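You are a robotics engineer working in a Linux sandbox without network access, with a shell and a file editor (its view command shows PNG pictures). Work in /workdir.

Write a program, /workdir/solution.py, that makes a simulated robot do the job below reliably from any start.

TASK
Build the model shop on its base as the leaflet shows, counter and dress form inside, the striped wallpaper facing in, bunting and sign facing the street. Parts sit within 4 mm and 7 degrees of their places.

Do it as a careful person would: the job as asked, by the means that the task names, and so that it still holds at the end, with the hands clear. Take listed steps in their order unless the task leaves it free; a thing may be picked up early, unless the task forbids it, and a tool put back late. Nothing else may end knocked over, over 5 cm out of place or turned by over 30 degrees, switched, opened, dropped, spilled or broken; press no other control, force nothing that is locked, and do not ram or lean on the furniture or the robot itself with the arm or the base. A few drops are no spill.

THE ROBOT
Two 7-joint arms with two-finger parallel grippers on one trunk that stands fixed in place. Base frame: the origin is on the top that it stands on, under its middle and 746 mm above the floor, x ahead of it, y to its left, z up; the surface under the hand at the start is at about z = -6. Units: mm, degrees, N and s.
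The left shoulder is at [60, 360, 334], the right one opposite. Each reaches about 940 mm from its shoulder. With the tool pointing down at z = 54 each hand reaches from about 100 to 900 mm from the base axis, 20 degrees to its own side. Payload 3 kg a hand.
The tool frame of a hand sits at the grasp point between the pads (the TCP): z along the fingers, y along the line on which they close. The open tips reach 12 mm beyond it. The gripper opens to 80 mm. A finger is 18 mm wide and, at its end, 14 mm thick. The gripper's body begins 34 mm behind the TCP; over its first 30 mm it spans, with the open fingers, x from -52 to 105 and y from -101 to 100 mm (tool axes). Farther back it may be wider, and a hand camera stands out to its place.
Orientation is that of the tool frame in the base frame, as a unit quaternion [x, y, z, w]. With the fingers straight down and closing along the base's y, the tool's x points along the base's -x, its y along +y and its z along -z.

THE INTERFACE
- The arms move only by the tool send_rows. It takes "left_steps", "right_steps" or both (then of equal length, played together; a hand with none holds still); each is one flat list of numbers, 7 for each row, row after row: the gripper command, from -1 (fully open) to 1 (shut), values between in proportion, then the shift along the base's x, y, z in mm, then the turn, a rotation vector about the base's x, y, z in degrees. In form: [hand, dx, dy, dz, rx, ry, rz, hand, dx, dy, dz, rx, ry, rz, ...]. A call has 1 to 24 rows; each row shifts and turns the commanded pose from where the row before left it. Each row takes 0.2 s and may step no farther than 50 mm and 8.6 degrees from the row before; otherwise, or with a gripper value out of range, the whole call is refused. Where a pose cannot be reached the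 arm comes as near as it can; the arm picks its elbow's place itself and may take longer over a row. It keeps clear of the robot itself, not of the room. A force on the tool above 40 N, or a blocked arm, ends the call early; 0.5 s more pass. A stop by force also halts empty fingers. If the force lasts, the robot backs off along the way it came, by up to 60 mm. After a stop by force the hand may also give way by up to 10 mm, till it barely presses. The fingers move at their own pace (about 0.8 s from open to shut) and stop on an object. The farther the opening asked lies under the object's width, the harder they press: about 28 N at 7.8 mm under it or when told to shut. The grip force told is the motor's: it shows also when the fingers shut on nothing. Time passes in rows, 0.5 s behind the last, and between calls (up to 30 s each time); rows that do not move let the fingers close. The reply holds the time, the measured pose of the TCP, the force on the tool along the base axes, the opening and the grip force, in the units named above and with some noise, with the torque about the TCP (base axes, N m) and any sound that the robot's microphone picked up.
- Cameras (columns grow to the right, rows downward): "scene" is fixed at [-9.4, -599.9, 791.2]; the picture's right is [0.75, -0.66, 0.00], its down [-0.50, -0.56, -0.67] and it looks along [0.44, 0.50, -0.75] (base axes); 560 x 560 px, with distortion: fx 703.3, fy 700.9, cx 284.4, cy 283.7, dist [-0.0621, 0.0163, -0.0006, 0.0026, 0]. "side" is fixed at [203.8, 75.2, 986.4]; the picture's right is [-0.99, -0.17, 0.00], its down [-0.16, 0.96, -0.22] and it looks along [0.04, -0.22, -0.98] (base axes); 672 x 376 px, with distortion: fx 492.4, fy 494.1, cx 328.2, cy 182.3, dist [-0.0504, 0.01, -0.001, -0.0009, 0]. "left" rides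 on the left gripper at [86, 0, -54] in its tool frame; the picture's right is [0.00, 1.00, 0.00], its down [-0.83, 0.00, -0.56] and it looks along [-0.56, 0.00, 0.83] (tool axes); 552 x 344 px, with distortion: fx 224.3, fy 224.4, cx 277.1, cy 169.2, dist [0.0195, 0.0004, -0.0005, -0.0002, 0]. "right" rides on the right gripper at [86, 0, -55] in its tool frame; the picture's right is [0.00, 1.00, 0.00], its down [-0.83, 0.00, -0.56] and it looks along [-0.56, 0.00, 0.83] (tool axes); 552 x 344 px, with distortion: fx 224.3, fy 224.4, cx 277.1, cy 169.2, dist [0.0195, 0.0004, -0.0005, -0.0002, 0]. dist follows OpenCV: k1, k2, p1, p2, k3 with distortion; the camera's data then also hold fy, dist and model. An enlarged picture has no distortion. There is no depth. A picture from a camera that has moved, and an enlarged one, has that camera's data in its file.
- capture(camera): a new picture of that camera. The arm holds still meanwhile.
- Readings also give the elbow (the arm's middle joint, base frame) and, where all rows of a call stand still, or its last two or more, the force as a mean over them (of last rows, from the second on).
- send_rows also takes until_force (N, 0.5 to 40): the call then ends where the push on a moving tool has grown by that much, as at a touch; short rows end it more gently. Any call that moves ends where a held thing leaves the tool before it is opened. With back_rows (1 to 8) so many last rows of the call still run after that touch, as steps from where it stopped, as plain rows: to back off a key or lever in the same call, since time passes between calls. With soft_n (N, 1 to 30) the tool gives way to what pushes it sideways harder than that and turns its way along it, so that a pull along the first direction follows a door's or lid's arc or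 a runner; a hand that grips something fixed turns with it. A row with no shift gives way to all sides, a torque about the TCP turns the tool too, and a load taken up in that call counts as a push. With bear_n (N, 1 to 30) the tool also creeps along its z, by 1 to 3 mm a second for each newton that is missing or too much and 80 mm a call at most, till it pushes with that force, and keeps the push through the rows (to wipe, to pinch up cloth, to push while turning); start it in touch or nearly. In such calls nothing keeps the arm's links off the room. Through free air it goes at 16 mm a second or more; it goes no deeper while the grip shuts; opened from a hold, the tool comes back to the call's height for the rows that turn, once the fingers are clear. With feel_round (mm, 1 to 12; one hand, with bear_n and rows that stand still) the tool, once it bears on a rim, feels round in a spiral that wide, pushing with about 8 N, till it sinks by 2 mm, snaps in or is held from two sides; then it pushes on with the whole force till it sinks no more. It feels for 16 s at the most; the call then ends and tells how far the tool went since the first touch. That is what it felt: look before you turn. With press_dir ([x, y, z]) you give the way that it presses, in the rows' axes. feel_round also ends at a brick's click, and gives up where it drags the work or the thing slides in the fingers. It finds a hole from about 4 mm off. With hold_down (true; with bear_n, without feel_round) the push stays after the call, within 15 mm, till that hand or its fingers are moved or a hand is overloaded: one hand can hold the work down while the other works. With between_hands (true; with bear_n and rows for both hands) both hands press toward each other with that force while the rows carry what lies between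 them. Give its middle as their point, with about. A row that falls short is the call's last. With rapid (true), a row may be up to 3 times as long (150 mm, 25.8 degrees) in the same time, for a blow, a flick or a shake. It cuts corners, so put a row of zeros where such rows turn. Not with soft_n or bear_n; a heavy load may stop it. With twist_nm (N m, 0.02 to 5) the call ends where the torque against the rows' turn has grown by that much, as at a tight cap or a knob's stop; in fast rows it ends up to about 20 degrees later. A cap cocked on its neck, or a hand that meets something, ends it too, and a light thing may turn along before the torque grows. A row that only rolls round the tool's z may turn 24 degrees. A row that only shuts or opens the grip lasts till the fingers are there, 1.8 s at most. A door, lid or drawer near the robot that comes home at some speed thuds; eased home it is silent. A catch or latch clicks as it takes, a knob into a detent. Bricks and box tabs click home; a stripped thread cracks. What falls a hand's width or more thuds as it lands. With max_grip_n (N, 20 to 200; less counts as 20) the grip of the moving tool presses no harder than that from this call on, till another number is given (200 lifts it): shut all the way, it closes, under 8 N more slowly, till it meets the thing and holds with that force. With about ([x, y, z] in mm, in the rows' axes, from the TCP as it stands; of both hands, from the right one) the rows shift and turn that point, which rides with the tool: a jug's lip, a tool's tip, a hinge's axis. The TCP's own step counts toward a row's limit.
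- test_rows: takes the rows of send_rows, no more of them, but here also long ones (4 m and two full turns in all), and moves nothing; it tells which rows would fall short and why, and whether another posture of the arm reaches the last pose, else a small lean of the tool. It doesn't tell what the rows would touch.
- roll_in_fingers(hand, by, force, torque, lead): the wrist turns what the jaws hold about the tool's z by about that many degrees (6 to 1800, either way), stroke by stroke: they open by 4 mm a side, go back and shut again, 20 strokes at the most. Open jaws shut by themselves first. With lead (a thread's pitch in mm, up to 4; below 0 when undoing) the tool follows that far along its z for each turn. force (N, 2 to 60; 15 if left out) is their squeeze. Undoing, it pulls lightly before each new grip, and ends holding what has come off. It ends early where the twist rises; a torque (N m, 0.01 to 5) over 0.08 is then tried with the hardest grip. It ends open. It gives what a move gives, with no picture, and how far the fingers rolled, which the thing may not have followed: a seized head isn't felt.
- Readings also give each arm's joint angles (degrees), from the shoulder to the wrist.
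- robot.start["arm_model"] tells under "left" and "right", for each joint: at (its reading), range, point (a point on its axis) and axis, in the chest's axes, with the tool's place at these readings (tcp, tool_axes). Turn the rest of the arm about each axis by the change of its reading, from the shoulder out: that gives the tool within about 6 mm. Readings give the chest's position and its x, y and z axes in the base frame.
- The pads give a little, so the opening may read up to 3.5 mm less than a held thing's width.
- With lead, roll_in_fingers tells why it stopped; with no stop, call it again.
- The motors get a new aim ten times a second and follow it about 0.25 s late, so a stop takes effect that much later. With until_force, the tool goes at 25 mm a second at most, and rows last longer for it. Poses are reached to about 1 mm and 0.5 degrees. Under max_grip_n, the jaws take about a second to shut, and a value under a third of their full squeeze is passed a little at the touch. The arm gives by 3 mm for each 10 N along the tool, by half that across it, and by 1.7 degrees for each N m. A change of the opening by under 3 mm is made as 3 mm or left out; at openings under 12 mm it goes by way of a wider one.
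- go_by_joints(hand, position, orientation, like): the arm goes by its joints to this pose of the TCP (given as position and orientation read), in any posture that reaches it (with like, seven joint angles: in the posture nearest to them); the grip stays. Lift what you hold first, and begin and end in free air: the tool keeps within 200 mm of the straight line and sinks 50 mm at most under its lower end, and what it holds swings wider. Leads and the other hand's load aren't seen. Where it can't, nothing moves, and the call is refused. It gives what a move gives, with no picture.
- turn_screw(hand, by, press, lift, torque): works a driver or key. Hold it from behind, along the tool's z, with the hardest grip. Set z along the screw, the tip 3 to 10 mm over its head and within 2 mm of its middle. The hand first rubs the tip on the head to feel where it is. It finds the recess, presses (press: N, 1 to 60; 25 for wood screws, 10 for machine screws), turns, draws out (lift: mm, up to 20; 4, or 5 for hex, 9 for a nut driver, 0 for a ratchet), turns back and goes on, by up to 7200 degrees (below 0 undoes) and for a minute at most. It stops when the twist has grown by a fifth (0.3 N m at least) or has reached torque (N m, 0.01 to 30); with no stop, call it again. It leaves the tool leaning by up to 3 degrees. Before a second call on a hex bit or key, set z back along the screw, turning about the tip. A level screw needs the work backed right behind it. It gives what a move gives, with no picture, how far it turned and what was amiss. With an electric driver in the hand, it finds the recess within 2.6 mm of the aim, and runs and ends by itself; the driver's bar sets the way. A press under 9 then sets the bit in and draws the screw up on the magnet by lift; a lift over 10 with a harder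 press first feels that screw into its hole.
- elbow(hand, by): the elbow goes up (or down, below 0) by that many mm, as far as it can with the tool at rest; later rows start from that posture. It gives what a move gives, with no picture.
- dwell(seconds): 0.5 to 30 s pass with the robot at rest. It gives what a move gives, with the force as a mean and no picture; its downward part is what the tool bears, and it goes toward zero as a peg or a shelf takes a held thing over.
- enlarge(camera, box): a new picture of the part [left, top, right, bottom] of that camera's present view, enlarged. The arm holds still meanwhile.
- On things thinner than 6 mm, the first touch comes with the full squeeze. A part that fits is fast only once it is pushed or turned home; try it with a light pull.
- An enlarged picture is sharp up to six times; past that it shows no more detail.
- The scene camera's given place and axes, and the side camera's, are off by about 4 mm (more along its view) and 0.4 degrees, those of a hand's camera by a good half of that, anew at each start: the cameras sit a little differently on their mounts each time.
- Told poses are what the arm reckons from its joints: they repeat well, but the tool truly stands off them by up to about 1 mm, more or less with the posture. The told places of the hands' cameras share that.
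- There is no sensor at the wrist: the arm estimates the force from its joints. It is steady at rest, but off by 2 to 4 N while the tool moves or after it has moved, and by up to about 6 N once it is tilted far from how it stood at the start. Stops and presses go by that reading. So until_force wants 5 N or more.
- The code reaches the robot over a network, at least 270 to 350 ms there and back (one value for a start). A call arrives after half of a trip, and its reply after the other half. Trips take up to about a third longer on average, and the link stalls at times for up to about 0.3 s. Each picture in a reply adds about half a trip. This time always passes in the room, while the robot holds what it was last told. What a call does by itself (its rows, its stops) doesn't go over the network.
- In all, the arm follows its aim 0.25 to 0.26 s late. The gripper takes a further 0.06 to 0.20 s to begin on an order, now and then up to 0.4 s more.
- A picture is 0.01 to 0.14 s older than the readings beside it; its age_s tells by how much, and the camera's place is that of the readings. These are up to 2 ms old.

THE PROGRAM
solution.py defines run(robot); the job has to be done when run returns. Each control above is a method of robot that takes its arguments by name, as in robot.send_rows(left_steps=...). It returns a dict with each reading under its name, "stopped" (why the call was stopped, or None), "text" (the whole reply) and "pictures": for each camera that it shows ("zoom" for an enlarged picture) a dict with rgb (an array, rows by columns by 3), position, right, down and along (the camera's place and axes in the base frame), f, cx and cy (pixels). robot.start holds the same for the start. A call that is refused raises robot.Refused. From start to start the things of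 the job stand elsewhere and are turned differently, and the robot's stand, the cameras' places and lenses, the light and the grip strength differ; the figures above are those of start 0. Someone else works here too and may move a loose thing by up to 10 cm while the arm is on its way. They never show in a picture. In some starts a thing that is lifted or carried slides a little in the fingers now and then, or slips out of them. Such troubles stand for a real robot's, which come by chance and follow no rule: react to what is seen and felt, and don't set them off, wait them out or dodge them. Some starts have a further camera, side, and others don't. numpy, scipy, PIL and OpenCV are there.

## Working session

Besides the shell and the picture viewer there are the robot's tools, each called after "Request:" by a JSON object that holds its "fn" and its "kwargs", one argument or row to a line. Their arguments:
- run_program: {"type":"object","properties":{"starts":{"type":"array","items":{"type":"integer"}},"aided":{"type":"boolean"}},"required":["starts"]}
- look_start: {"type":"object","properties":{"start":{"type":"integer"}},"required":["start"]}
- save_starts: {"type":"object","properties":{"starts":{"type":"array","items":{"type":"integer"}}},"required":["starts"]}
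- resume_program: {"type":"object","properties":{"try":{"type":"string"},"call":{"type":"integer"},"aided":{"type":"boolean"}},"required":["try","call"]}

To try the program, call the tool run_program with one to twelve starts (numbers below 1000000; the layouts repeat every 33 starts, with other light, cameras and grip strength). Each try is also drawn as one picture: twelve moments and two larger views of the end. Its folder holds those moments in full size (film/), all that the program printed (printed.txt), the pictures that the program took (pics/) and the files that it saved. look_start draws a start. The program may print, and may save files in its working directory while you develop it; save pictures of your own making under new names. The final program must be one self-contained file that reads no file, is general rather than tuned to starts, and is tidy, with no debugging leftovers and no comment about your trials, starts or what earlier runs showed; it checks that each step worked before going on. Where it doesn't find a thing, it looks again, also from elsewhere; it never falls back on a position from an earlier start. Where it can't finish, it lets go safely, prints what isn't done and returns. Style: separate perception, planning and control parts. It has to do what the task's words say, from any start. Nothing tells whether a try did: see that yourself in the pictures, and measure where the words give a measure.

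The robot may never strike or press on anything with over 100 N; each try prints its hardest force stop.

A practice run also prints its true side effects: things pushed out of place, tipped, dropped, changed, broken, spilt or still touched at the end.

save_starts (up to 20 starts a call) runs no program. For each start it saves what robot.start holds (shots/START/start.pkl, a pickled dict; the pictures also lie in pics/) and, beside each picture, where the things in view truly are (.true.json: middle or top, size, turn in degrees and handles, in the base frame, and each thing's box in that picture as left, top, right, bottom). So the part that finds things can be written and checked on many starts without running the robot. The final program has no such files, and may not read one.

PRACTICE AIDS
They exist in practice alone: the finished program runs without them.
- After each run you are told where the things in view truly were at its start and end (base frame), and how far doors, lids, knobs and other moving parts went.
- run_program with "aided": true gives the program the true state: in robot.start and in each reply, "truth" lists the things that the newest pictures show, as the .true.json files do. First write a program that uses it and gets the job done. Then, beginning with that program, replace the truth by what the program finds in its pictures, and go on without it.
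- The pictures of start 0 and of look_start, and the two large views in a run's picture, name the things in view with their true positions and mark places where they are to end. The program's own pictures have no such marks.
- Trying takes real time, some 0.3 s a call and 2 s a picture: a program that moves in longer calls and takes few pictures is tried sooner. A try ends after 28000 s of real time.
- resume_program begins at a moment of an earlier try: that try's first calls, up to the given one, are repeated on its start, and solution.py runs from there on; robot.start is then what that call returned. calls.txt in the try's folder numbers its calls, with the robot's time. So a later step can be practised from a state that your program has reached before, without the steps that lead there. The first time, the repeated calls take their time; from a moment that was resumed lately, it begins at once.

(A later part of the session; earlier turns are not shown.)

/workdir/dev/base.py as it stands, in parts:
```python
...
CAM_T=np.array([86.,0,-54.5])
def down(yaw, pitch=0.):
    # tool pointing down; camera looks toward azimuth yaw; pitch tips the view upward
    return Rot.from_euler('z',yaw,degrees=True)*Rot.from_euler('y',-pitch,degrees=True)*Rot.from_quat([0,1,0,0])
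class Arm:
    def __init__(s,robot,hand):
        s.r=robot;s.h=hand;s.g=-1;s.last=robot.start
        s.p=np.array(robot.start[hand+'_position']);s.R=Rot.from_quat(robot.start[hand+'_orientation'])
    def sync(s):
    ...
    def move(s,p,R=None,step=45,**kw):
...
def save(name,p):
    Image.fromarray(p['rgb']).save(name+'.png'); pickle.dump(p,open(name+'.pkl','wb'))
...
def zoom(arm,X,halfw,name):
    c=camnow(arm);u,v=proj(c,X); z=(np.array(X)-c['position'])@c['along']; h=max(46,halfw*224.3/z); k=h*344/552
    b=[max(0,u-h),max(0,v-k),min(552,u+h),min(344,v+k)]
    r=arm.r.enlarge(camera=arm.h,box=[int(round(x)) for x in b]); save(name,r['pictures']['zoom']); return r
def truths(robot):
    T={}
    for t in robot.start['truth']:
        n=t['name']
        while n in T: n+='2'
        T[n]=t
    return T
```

View /workdir/tmp/m1.png

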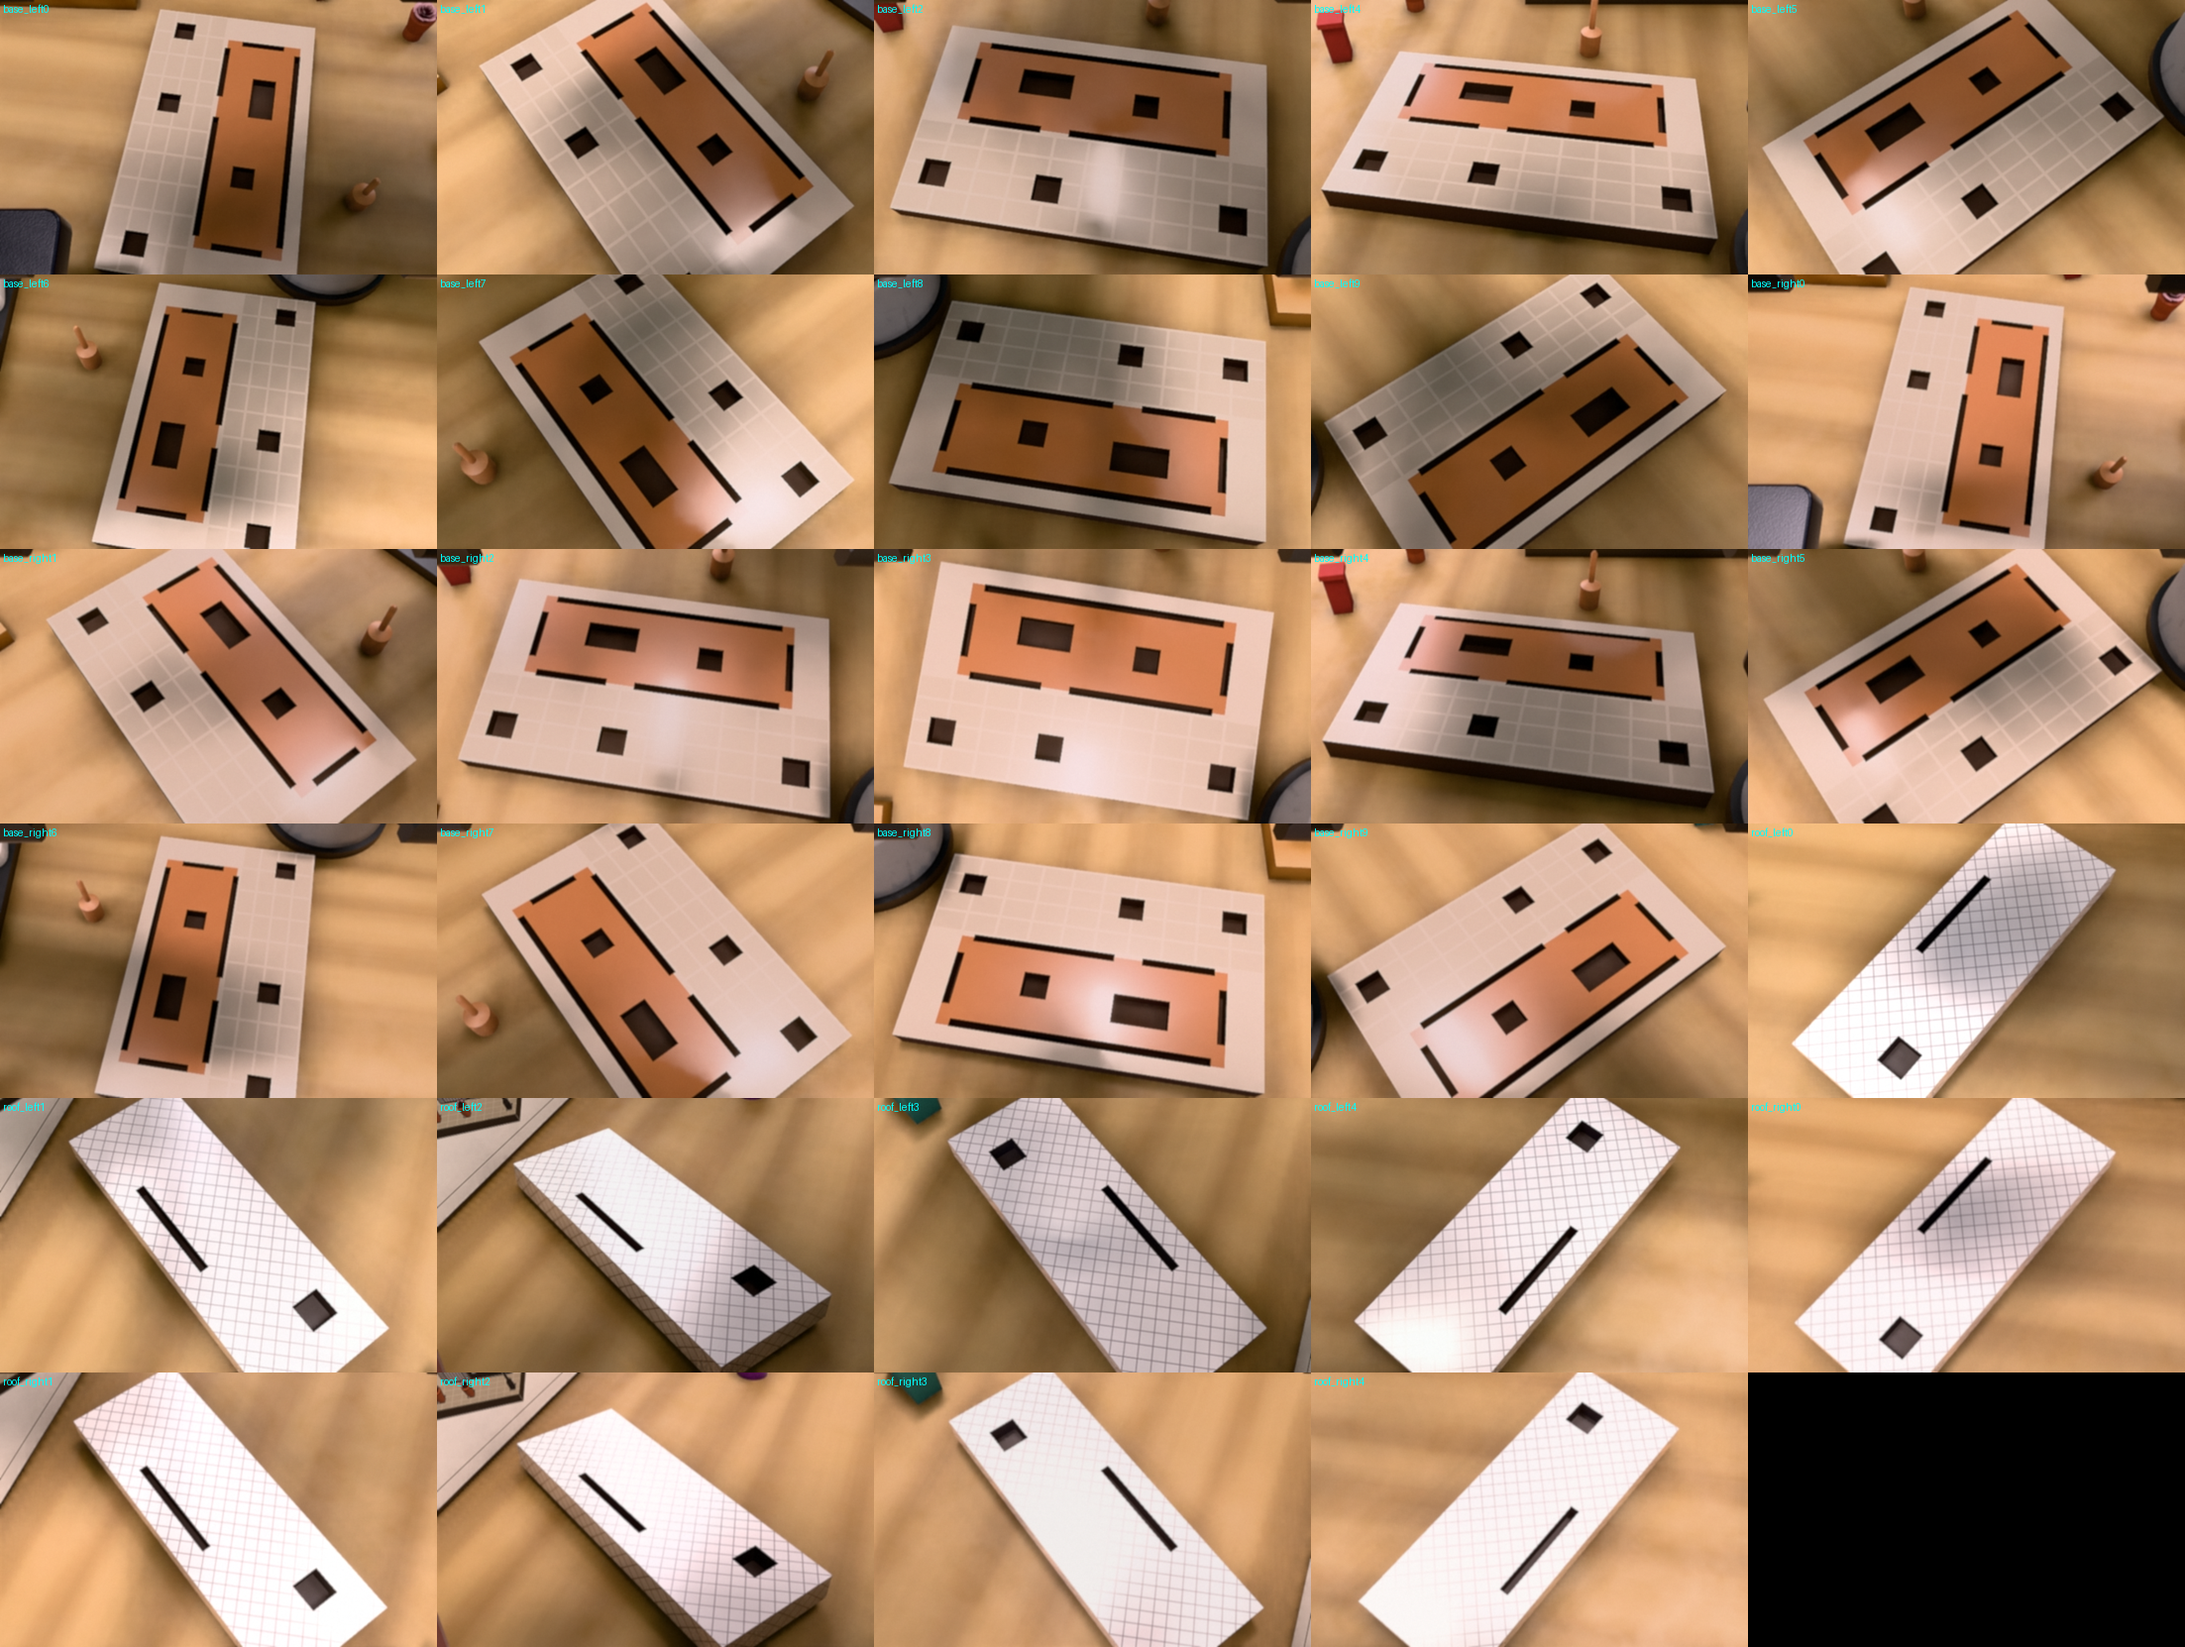

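View /workdir/tmp/m.png

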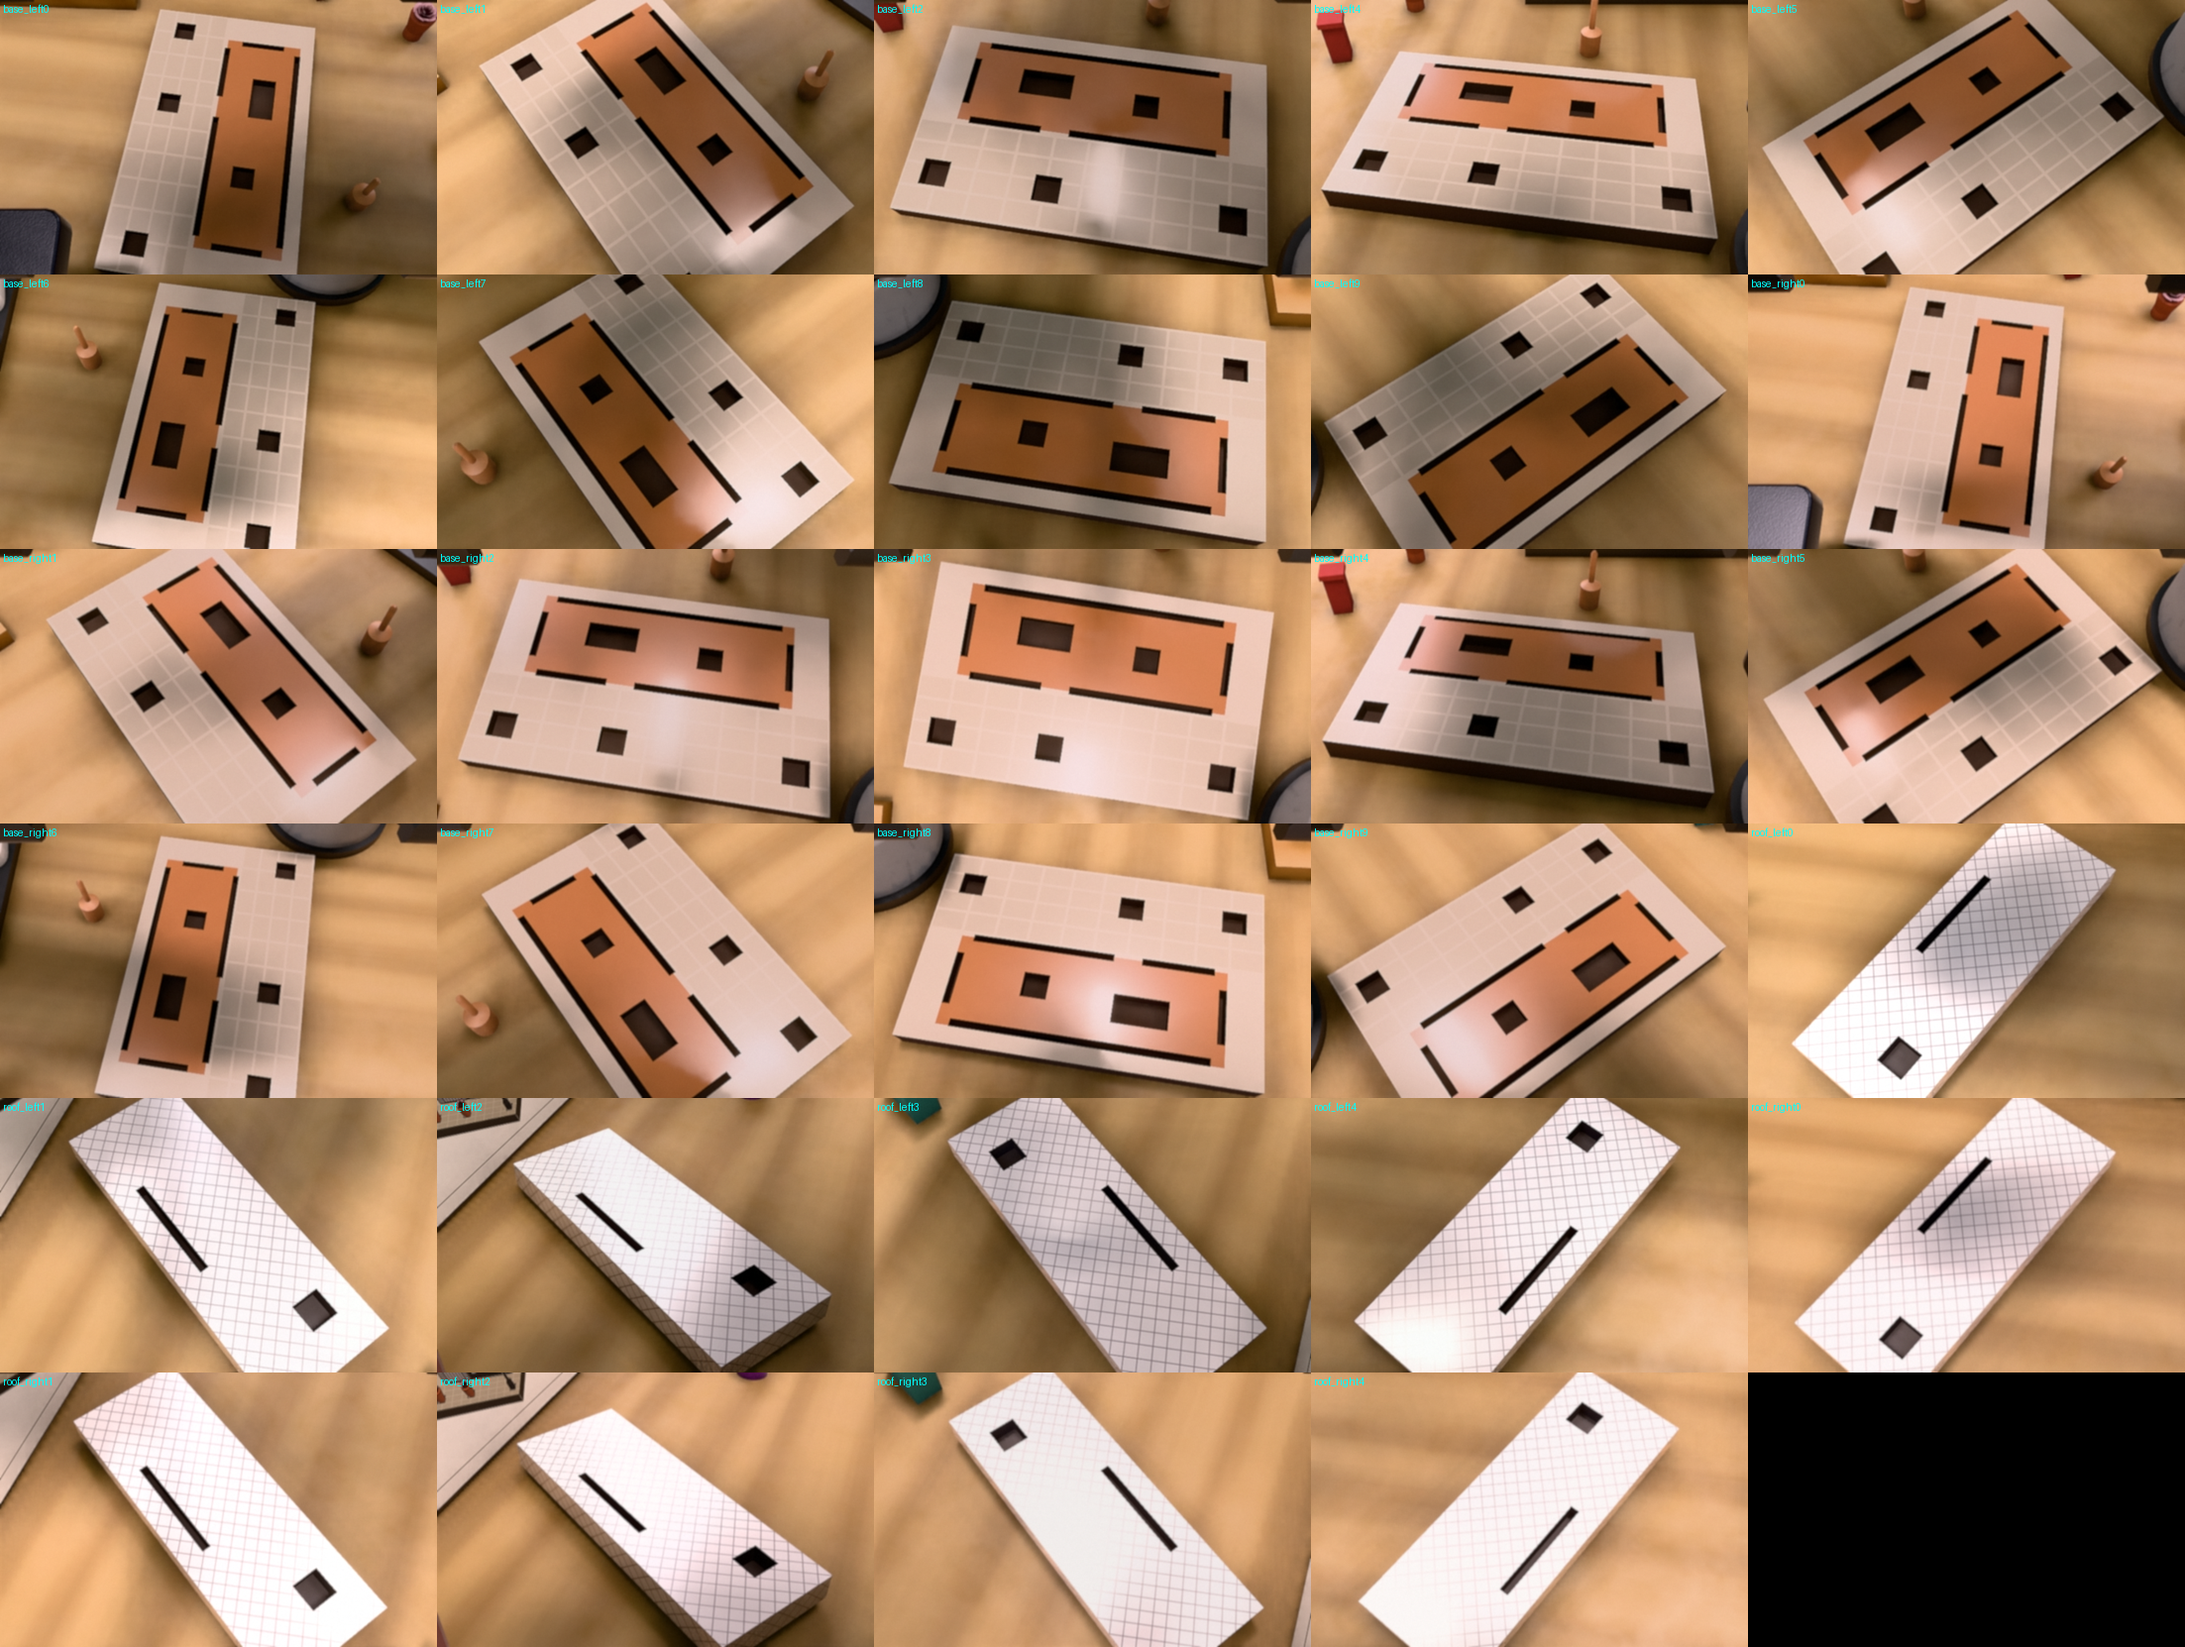

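```bash
cd /workdir; cat > dev/geo.py <<'E'
import numpy as np, cv2, pickle
from scipy.spatial.transform import Rotation as Rot
from scipy.optimize import least_squares
def load(f): return pickle.load(open(f,'rb'))
def T6(v):
    T=np.eye(4);T[:3,:3]=Rot.from_rotvec(np.radians(v[3:])).as_matrix();T[:3,3]=v[:3];return T
def camT(p):
    T=np.eye(4);M=np.c_[p['right'],p['down'],p['along']];u,_,vt=np.linalg.svd(M);T[:3,:3]=u@vt;T[:3,3]=p['position'];return T
def proj(p,T,X):
    c=(np.asarray(X,float)-T[:3,3])@T[:3,:3];x=c[...,0]/c[...,2];y=c[...,1]/c[...,2]
    if 'dist' in p:
        k1,k2,p1,p2,_=p['dist'];r=x*x+y*y;g=1+k1*r+k2*r*r
        x,y=x*g+2*p1*x*y+p2*(r+2*x*x),y*g+p1*(r+2*y*y)+2*p2*x*y
    return np.stack([p['cx']+p['f']*x,p['cy']+p.get('fy',p['f'])*y],-1)
def app(T,X): return np.asarray(X,float)@T[:3,:3].T+T[:3,3]
def rectify(p,T,O,u,v,W,H,k):
    a,b=np.meshgrid((np.arange(int(W*k))+.5)/k-W/2,H/2-(np.arange(int(H*k))+.5)/k)
    X=np.array(O)+a[...,None]*np.array(u)+b[...,None]*np.array(v)
    m=proj(p,T,X).astype(np.float32)
    return cv2.remap(p['rgb'],m[...,0],m[...,1],cv2.INTER_CUBIC)
def grid(im,W,H,k,st=10):
    im=im.copy()
    for x in range(-int(W/2//st)*st,int(W/2)+1,st):
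        c=int((x+W/2)*k);im[::3,min(c,im.shape[1]-1)]=(0,255,0);cv2.putText(im,str(x),(c+1,10),0,.35,(0,255,255))
    for y in range(-int(H/2//st)*st,int(H/2)+1,st):
        c=int((H/2-y)*k);im[min(c,im.shape[0]-1),::3]=(0,255,0);cv2.putText(im,str(y),(1,c-1),0,.35,(0,255,255))
    return im
def sv(im,n='m'): cv2.imwrite(f'/workdir/tmp/{n}.png',im[...,::-1])
E
python3 - <<'E'
import sys; sys.path.insert(0,'/workdir/dev')
from geo import *
s=1.083
p=load('/workdir/runs/006_start4/base_right3.pkl');a=np.radians(171)
u=np.array([np.cos(a),np.sin(a),0])*s;v=np.array([-np.sin(a),np.cos(a),0])*s
A=grid(rectify(p,camT(p),[155,-94,7],u,v,210,130,5),210,130,5)
p=load('/workdir/runs/006_start4/roof_right3.pkl');a=np.radians(141)
u=np.array([np.cos(a),np.sin(a),0])*s;v=np.array([-np.sin(a),np.cos(a),0])*s
B=grid(rectify(p,camT(p),[463,-164,11],u,v,210,80,5),210,80,5)
sv(np.vstack([A,B]))
E
```

```text
(no output)
```

View /workdir/tmp/m.png

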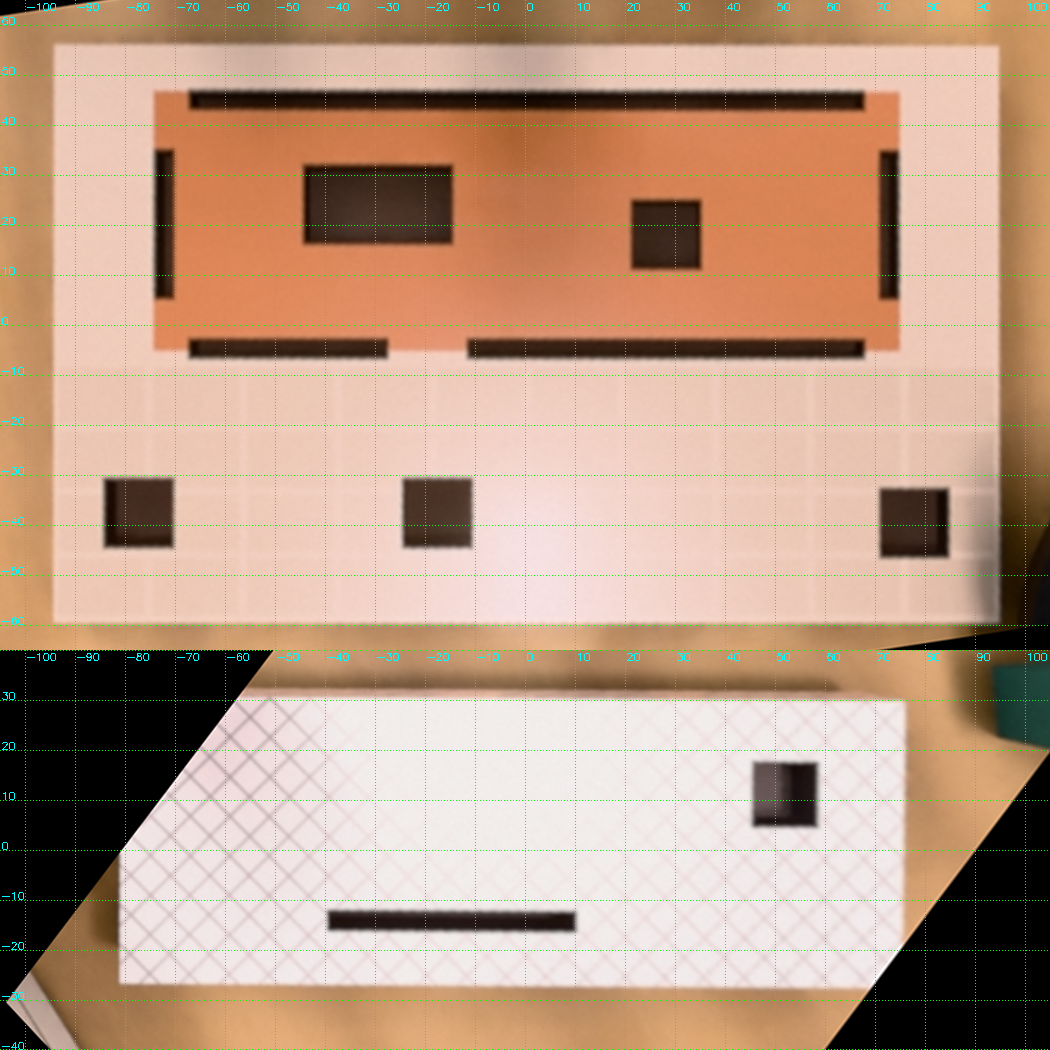

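```bash
cd /workdir; cat >> dev/geo.py <<'E'
def rect_pts(r,step=3,m=0.8):
    cx,cy,w,h=r;P=[];D=[];N=[]
    for (nx,ny) in[(1,0),(0,1),(-1,0),(0,-1)]:
        L=(h if nx else w)-2*m;n=max(2,int(L/step));t=(np.arange(n)+.5)/n*L-L/2
        for q in t: P.append((nx*.5,ny*.5,q*abs(ny)/w,q*abs(nx)/h));D.append((-ny,nx,0));N.append((nx,ny,0))
    return np.array(P),np.array(D,float),np.array(N,float)
def search(img,uv,n,R,pol=1):
    t=np.stack([-n[:,1],n[:,0]],1);k=np.arange(-R,R+.01,.5);w=np.array([-1.5,-.5,.5,1.5])
    G=uv[:,None,None]+k[None,:,None,None]*n[:,None,None]+w[None,None,:,None]*t[:,None,None]
    G=G.astype(np.float32).reshape(len(uv),-1,2)
    pr=cv2.remap(img,G[...,0],G[...,1],cv2.INTER_LINEAR).reshape(len(uv),len(k),4,-1).mean(2)
    d=pr[:,2:]-pr[:,:-2];g=d.mean(-1)*pol if pol else np.linalg.norm(d,axis=-1)
    i=np.clip(np.argmax(g,1),1,g.shape[1]-2);a=np.arange(len(uv));g0,g1,g2=g[a,i-1],g[a,i],g[a,i+1]
    off=k[1:-1][i]+.5*np.clip(.5*(g0-g2)/np.minimum(g0-2*g1+g2,-1e-6),-1,1)
    ok=(uv[:,0]>R+2)&(uv[:,0]<img.shape[1]-R-3)&(uv[:,1]>R+2)&(uv[:,1]<img.shape[0]-R-3)
    return off,g1*ok
E
cat > dev/ba_base.py <<'E'
import sys,glob; sys.path.insert(0,'/workdir/dev')
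from geo import *
np.set_printoptions(precision=2,suppress=True,linewidth=150)
def run(files,rects,pose0,s):
    V=[load(f) for f in files];I=[cv2.GaussianBlur(p['rgb'].astype(np.float32),(0,0),.8) for p in V]
    rects=np.array(rects,float)
    U=[rect_pts(r) for r in rects];idx=np.concatenate([[i]*len(u[0]) for i,u in enumerate(U)]);P=np.vstack([u[0] for u in U]);D=np.vstack([u[1] for u in U]);N=np.vstack([u[2] for u in U])
    def pts(rc): r=rc[idx];return np.c_[r[:,0]+(P[:,0]+P[:,2])*r[:,2],r[:,1]+(P[:,1]+P[:,3])*r[:,3],0*idx]*s
    T0=T6(np.array(pose0,float))
    # object pose in each camera
    C=[np.linalg.inv(T0)@camT(p) for p in V];M=[None]*len(V)
    for rnd in range(3):
      for k,p in enumerate(V):
        for R in ([14,8,5,3] if rnd==0 else [3]):
            X=pts(rects);uv=proj(p,C[k],X);t=proj(p,C[k],X+D)-uv;n=np.c_[-t[:,1],t[:,0]];n/=np.linalg.norm(n,axis=1)[:,None];n*=np.sign(((proj(p,C[k],X+N)-uv)*n).sum(1))[:,None]
            o,g=search(I[k],uv,n,R);ok=(g>4)&(idx>0);M[k]=(uv+o[:,None]*n,n,ok)
            free=3 if R>5 else 6
            f=lambda v:((proj(p,C[k]@T6(np.r_[v,[0]*(6-free)]),X)-M[k][0])*n).sum(1)[ok]
            r=least_squares(f,np.zeros(free),loss='cauchy',f_scale=R/5);C[k]=C[k]@T6(np.r_[r.x,[0]*(6-free)])
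        o,g=search(I[k],uv,n*np.where(idx==0,-1,1)[:,None],3,1);n2=n*np.where(idx==0,-1,1)[:,None];M[k]=(uv+o[:,None]*n2,n2,g>3)
      f=lambda v:np.concatenate([((proj(p,C[k],pts(v.reshape(-1,4)))-M[k][0])*M[k][1]).sum(1)[M[k][2]] for k,p in enumerate(V)])
      r=least_squares(f,rects.ravel(),loss='cauchy',f_scale=.3);rects=r.x.reshape(-1,4);print('rms',np.median(abs(r.fun)))
    print(rects)
    return V,C
if __name__=='__main__':
  s=1.083
  rects=[[0,0,190,116],[0,47,136,4.2],[-73,22,4.2,30],[73,22,4.2,30],[-48,-3,40,4.2],[28,-3,80,4.2],[-30,26,30,16],[28,20,14,14],[-78,-36,14,14],[-18,-36,14,14],[78,-38,14,14]]
  for h in('left','right'):
    files=sorted(glob.glob(f'/workdir/runs/006_start4/base*_{h}*.pkl'))
    V,C=run(files,rects,[155,-94,7,0,0,171],s)
    def f(v):
        out=[]
        for p,c in zip(V,C):
            c2=c.copy();c2[:3,3]*=v[10]
            E=camT(p)@T6(v[:6])@np.linalg.inv(c2);B=T6(np.r_[v[6:9],0,0,v[9]])
            out+=list(E[:3,3]-B[:3,3])+list(Rot.from_matrix(E[:3,:3]@B[:3,:3].T).as_rotvec(degrees=True)*3)
        return np.array(out)
    r=least_squares(f,np.r_[[0]*6,155,-94,7,171,1]);print(h,r.x,r.x[10]*s);e=r.fun.reshape(-1,6)/[1,1,1,3,3,3];print(e[:10])
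E
python3 dev/ba_base.py
```

```text
rms 0.14714690595713686
rms 0.14952451540872114
rms 0.1480542483543927
[[  0.02  -0.02 190.39 116.48]
 [  0.04  46.99 136.02   3.88]
 [-73.01  21.97   3.96  29.94]
 [ 73.03  22.     3.93  29.99]
 [-48.01  -3.    40.     3.93]
 [ 28.    -2.99  80.09   3.97]
 [-30.    26.    30.08  16.08]
 [ 28.01  20.    14.05  14.04]
 [-78.02 -36.05  13.92  13.91]
 [-18.01 -36.06  13.99  13.99]
 [ 78.03 -38.03  13.89  13.87]]
left [ -1.45  -1.53   1.    -0.14  -0.03   0.01 154.64 -94.74   7.08 171.26   0.99] 1.0770853574294579
[[-0.17 -0.16 -0.04 -0.09 -0.04 -0.01]
 [-0.12  0.03 -0.02 -0.09  0.01 -0.02]
 [ 0.01 -0.08  0.09 -0.13 -0.03  0.03]
 [-0.05  0.03  0.16 -0.04  0.01 -0.  ]
 [ 0.05 -0.07 -0.02 -0.08  0.03  0.03]
 [ 0.17  0.09  0.03  0.    0.07 -0.02]
 [-0.05 -0.33 -0.15 -0.04  0.1   0.01]
 [ 0.12  0.21 -0.32 -0.    0.06  0.  ]
 [-0.15 -0.07 -0.47 -0.13  0.06  0.01]
 [ 0.03 -0.08  0.03 -0.15  0.05  0.03]]
rms 0.1392575800929106
rms 0.14525830494688033
rms 0.142084938957456
[[  0.02  -0.04 190.5  116.58]
 [  0.03  47.01 135.98   3.78]
 [-73.02  22.     3.9   29.94]
 [ 73.04  22.     3.86  29.92]
 [-48.01  -3.01  39.97   3.86]
 [ 28.    -3.    80.04   3.88]
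 [-30.01  26.01  30.01  16.  ]
 [ 28.03  20.01  13.96  13.95]
 [-78.04 -36.09  13.85  13.85]
 [-18.01 -36.09  13.94  13.9 ]
 [ 78.05 -38.08  13.86  13.79]]
right [  1.22   1.61   1.45  -0.24  -0.28  -0.11 154.62 -94.7    6.36 171.08   0.99] 1.074177496629497
[[-0.03 -0.02 -0.03 -0.06 -0.05  0.01]
 [-0.15  0.03  0.19 -0.08  0.03 -0.  ]
 [-0.05  0.04 -0.09 -0.09  0.01  0.01]
 [ 0.04 -0.2  -0.27 -0.08  0.01 -0.01]
 [ 0.1  -0.23  0.12 -0.01  0.    0.02]
 [-0.19 -0.2   0.1  -0.13  0.09  0.03]
 [ 0.32 -0.12  0.06 -0.03  0.12 -0.01]
 [ 0.08 -0.06 -0.28 -0.06  0.13  0.04]
 [ 0.04  0.14 -0.34 -0.05  0.11  0.03]
 [ 0.01 -0.12 -0.19 -0.14  0.02  0.01]]
```

```bash
cd /workdir; cat >> dev/base.py <<'E'
def goj(A,p,Rr,like=None):
    try:
        A.last=A.r.go_by_joints(hand=A.h,position=list(map(float,p)),orientation=list(map(float,Rr.as_quat())),**({'like':like} if like else {})); A.p=np.array(p,float);A.R=Rr; return True
    except A.r.Refused as e: print('refused',A.h,p,e); return False
def grip(A,w,n=5,**kw):
    A.g=1-w/40; A.last=A.r.send_rows(**{A.h+'_steps':[A.g,0,0,0,0,0,0]*n},**kw); return A.last
def st(A,tag=''):
    r=A.last;h=A.h;print(tag,r['time'],r[h+'_position'],'F',r[h+'_contact_force'],'T',r[h+'_wrist_torque'],'w',r[h+'_width'],r[h+'_gripper_force'],r['stopped'],[l for l in r['text'].split('\n') if not l.startswith(('left_','right_','chest','time','left joints','right joints'))])
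E
cat dev/base.py > solution.py; cat >> solution.py <<'E'
def run(robot):
    L=Arm(robot,'left');R=Arm(robot,'right')
    T=truths(robot)
    def C(n): return np.array(T[n]['centre'])
    P=np.array([400,-60,260.])
    Rr=down(90,56); goj(R,P+[0,-200,-30]-Rr.apply(CAM_T),Rr)
    for n,dz,w,h in [('shop counter',8,45,34),('dress form',8,45,36),('dress form stand',32,30,47),('chimney',8,45,35),('rose pot',12,45,33),('shop roof',5,80,19),('street lamp',25,35,93),('short shop wall',12,22,85),('long shop wall',12,22,85),('window panel',8,22,85),('gate panel',12,22,85)]:
        t=T[n];yaw=(t['yaw']+90+90)%180-90-90
        if n in('dress form','dress form stand','rose pot'): yaw=-90
        g=np.array([*t['centre'][:2],t['foot_top_z'][1]-dz])
        if g[1]<-150: R.move(R.p+[0,-200,100])
        L.g=1-w/40
        L.move([g[0],g[1],200],down(yaw)); L.move(g+[0,0,25]);L.move(g,step=8); st(L,n+' at')
        grip(L,0,1); st(L,'shut'); L.move(g+[0,0,15],step=3); st(L,'lift'); L.move([g[0],g[1],200]);
        nn=n.replace(' ','_')
        r=robot.capture(camera='left');save(nn+'_own',r['pictures']['left'])
        zoom(L,L.p+[0,0,-(h/2-dz)],45 if h<50 else 70,nn+'_ownz')
        L.move(P,down(0))
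        if g[1]<-150: R.move(R.p-[0,-200,100])
        b=P+[0,0,-(h-dz)]
        zoom(R,P+[0,0,-(h/2-dz)],40 if h<50 and 'roof' not in n else 100,nn+'_face')
        if h>50 or 'roof' in n: zoom(R,b+[{'s':15,'l':65,'w':40,'g':20}[n[0]] if 'roof' not in n else 65,0,5],30,nn+'_tab')
        L.move(P,down(-90)); zoom(R,b+[0,-20,8],30,nn+'_edge')
        L.move(P,down(-90,55)); zoom(R,P+L.R.apply([0,0,h-dz]),35 if 'roof' not in n else 100,nn+'_under')
        L.move(P,down(-90))
        if g[1]<-150: R.move(R.p+[0,-200,100])
        L.move([g[0],g[1],200],down(yaw)); L.move(g+[0,0,15]); L.move(g,step=2,until_force=8); st(L,'back'); grip(L,w,1); L.move([g[0],g[1],200])
        if g[1]<-150: L.move(P);R.move(R.p-[0,-200,100])
E
```

```text
(no output)
```

Request:
{"fn": "run_program", "kwargs": {
  "starts": [4],
  "aided": true
}}

```text
start 4: the program ran to its end; ended at 469 s after 268 calls; force stops 5, the hardest at 133 N; side effects: none; picture: runs/007_start4/film.png
truly, at the start (base frame, mm): shop base middle [155.0, -94.0, -1.0], turned 171.0 degrees; shop counter middle [339.0, -101.0, 9.0], turned 146.0 degrees; dress form stand middle [109.0, -191.0, 15.0], turned 134.0 degrees; dress form middle [436.0, -346.0, 10.0], turned -138.0 degrees; long shop wall middle [493.0, 55.0, 40.0], turned -93.0 degrees; short shop wall middle [349.0, 110.0, 40.0], turned -93.0 degrees; short shop wall middle [393.0, 10.0, 40.0], turned -93.0 degrees; gate panel middle [397.0, 102.0, 40.0], turned -93.0 degrees; window panel middle [444.0, 57.0, 40.0], turned -93.0 degrees; shop roof middle [463.0, -164.0, 2.0], turned 141.0 degrees; shop sign middle [300.0, 101.0, 15.0], turned -93.0 degrees; chimney middle [294.0, -185.0, 9.0], turned -78.0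 degrees; rose pot middle [254.0, -321.0, 8.0], turned -68.0 degrees; rose pot middle [251.0, -255.0, 8.0], turned 41.0 degrees; street lamp middle [296.0, 15.0, 44.0], turned -93.0 degrees; book page middle [336.0, -558.0, 6.0], turned -97.0 degrees
truly, at the end (base frame, mm): shop base middle [155.0, -94.0, -1.0], turned 171.0 degrees; shop counter middle [339.0, -101.0, 9.0], turned 146.0 degrees; dress form stand middle [109.0, -191.0, 15.0], turned 134.0 degrees; dress form middle [436.0, -346.0, 10.0], turned -138.0 degrees; long shop wall middle [492.0, 54.0, 40.0], turned -93.0 degrees; short shop wall middle [348.0, 110.0, 40.0], turned -93.0 degrees; short shop wall middle [393.0, 10.0, 40.0], turned -93.0 degrees; gate panel middle [397.0, 102.0, 40.0], turned -93.0 degrees; window panel middle [444.0, 57.0, 40.0], turned -93.0 degrees; shop roof middle [464.0, -165.0, 2.0], turned 141.0 degrees; shop sign middle [300.0, 101.0, 15.0], turned -93.0 degrees; chimney middle [294.0, -185.0, 9.0], turned -78.0 degrees; rose pot middle [254.0, -321.0, 8.0], turned -68.0 degrees; rose pot middle [251.0, -255.0, 8.0], turned 41.0 degrees; street lamp middle [296.0, 15.0, 44.0], turned -92.0 degrees; wall rack middle [395.0, 59.0, -1.0], turned -93.0 degrees
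.01, 0.01] w 4.3 29.7 None ['stops so far: 5, the hardest at 133 N']
long shop wall at 378.4 [491.9, 54.9, 70.7] F [1.4, 0.5, 0.7] T [-0.17, -0.07, 0.0] w 22.3 0.0 None ['stops so far: 5, the hardest at 133 N']
shut 379.9 [492.4, 55.2, 70.9] F [1.3, 1.5, 0.5] T [-0.33, -0.08, 0.0] w 4.3 29.7 None ['stops so far: 5, the hardest at 133 N']
lift 381.7 [492.4, 55.1, 85.6] F [1.6, 1.3, -1.9] T [-0.29, 0.0, -0.21] w 4.3 29.9 None ['stops so far: 5, the hardest at 133 N']
back 402.7 [491.5, 54.7, 71.2] F [3.0, -0.3, 2.7] T [0.1, 0.05, 0.1] w 4.3 30.6 None ['stops so far: 5, the hardest at 133 N']
window panel at 409.7 [442.7, 56.7, 74.7] F [0.9, 0.7, 0.2] T [-0.12, 0.06, -0.03] w 22.3 0.0 None ['stops so far: 5, the hardest at 133 N']
shut 411.1 [442.9, 56.9, 74.8] F [1.0, 0.8, 0.1] T [-0.11, 0.03, -0.03] w 4.3 29.6 None ['stops so far: 5, the hardest at 133 N']
lift 412.9 [442.9, 57.0, 89.5] F [1.4, 0.2, -2.0] T [-0.2, 0.11, -0.17] w 4.3 30.0 None ['stops so far: 5, the hardest at 133 N']
short [-2.1 -0.9  0.2] time: 418.8
left_position: [397.9, -60.9, 260.2]
left_orientation: [0.001, 1.0, 0.001, -0.001]
left_contact_force: [0.3, 2.7, 0.0]
left_wrist_torque: [-0.42, 0.0, -0.1]
left_width: 4.3
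left_gripper_force: 30.0
left_joint angles: [-11.0, 7.7, 63.2, 125.3, -8.7, 51.7, 57.3]
left_elbow: [152.1, 303.0, 642.1]
right_position: [380.0, -178.9, 225.2]
right_orientation: [0.672, -0.596, -0.29, -0.33]
right_contact_force: [0.4, 0.8, -1.5]
right_wrist_torque: [0.25, 0.12, 0.06]
right_width: 79.9
right_gripper_force: 0.1
right_joint angles: [16.7, -20.7, -4.5, 164.1, 72.4, 52.1, -140.2]
right_elbow: [27.9, -375.9, 658.9]
left joints allow a turn about the tool's z of: [300.0, -60.0]
chest position: [-0.1, 0.3, 334.1]
chest axes: [[1.0, 0.0, 0.0], [0.0, 1.0, 0.0], [0.0, 0.0, 1.0]]
stops so far: 5, the hardest at 133 N
back 434.2 [444.4, 56.9, 75.0] F [-0.2, 0.9, 0.8] T [-0.27, -0.01, 0.01] w 4.3 30.4 None ['stops so far: 5, the hardest at 133 N']
gate panel at 441.7 [396.8, 102.3, 70.8] F [1.2, 0.7, 0.2] T [-0.09, 0.12, 0.09] w 22.3 0.0 None ['stops so far: 5, the hardest at 133 N']
shut 443.0 [396.9, 102.5, 70.8] F [1.4, 0.6, 0.3] T [-0.08, 0.09, 0.08] w 4.3 30.0 None ['stops so far: 5, the hardest at 133 N']
lift 444.8 [397.7, 103.0, 86.2] F [0.5, 0.8, -1.0] T [-0.16, 0.01, -0.08] w 4.3 30.1 None ['stops so far: 5, the hardest at 133 N']
back 466.2 [397.2, 102.7, 71.1] F [0.9, 0.8, 0.9] T [-0.24, -0.06, 0.0] w 4.3 29.8 None ['stops so far: 5, the hardest at 133 N']
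```

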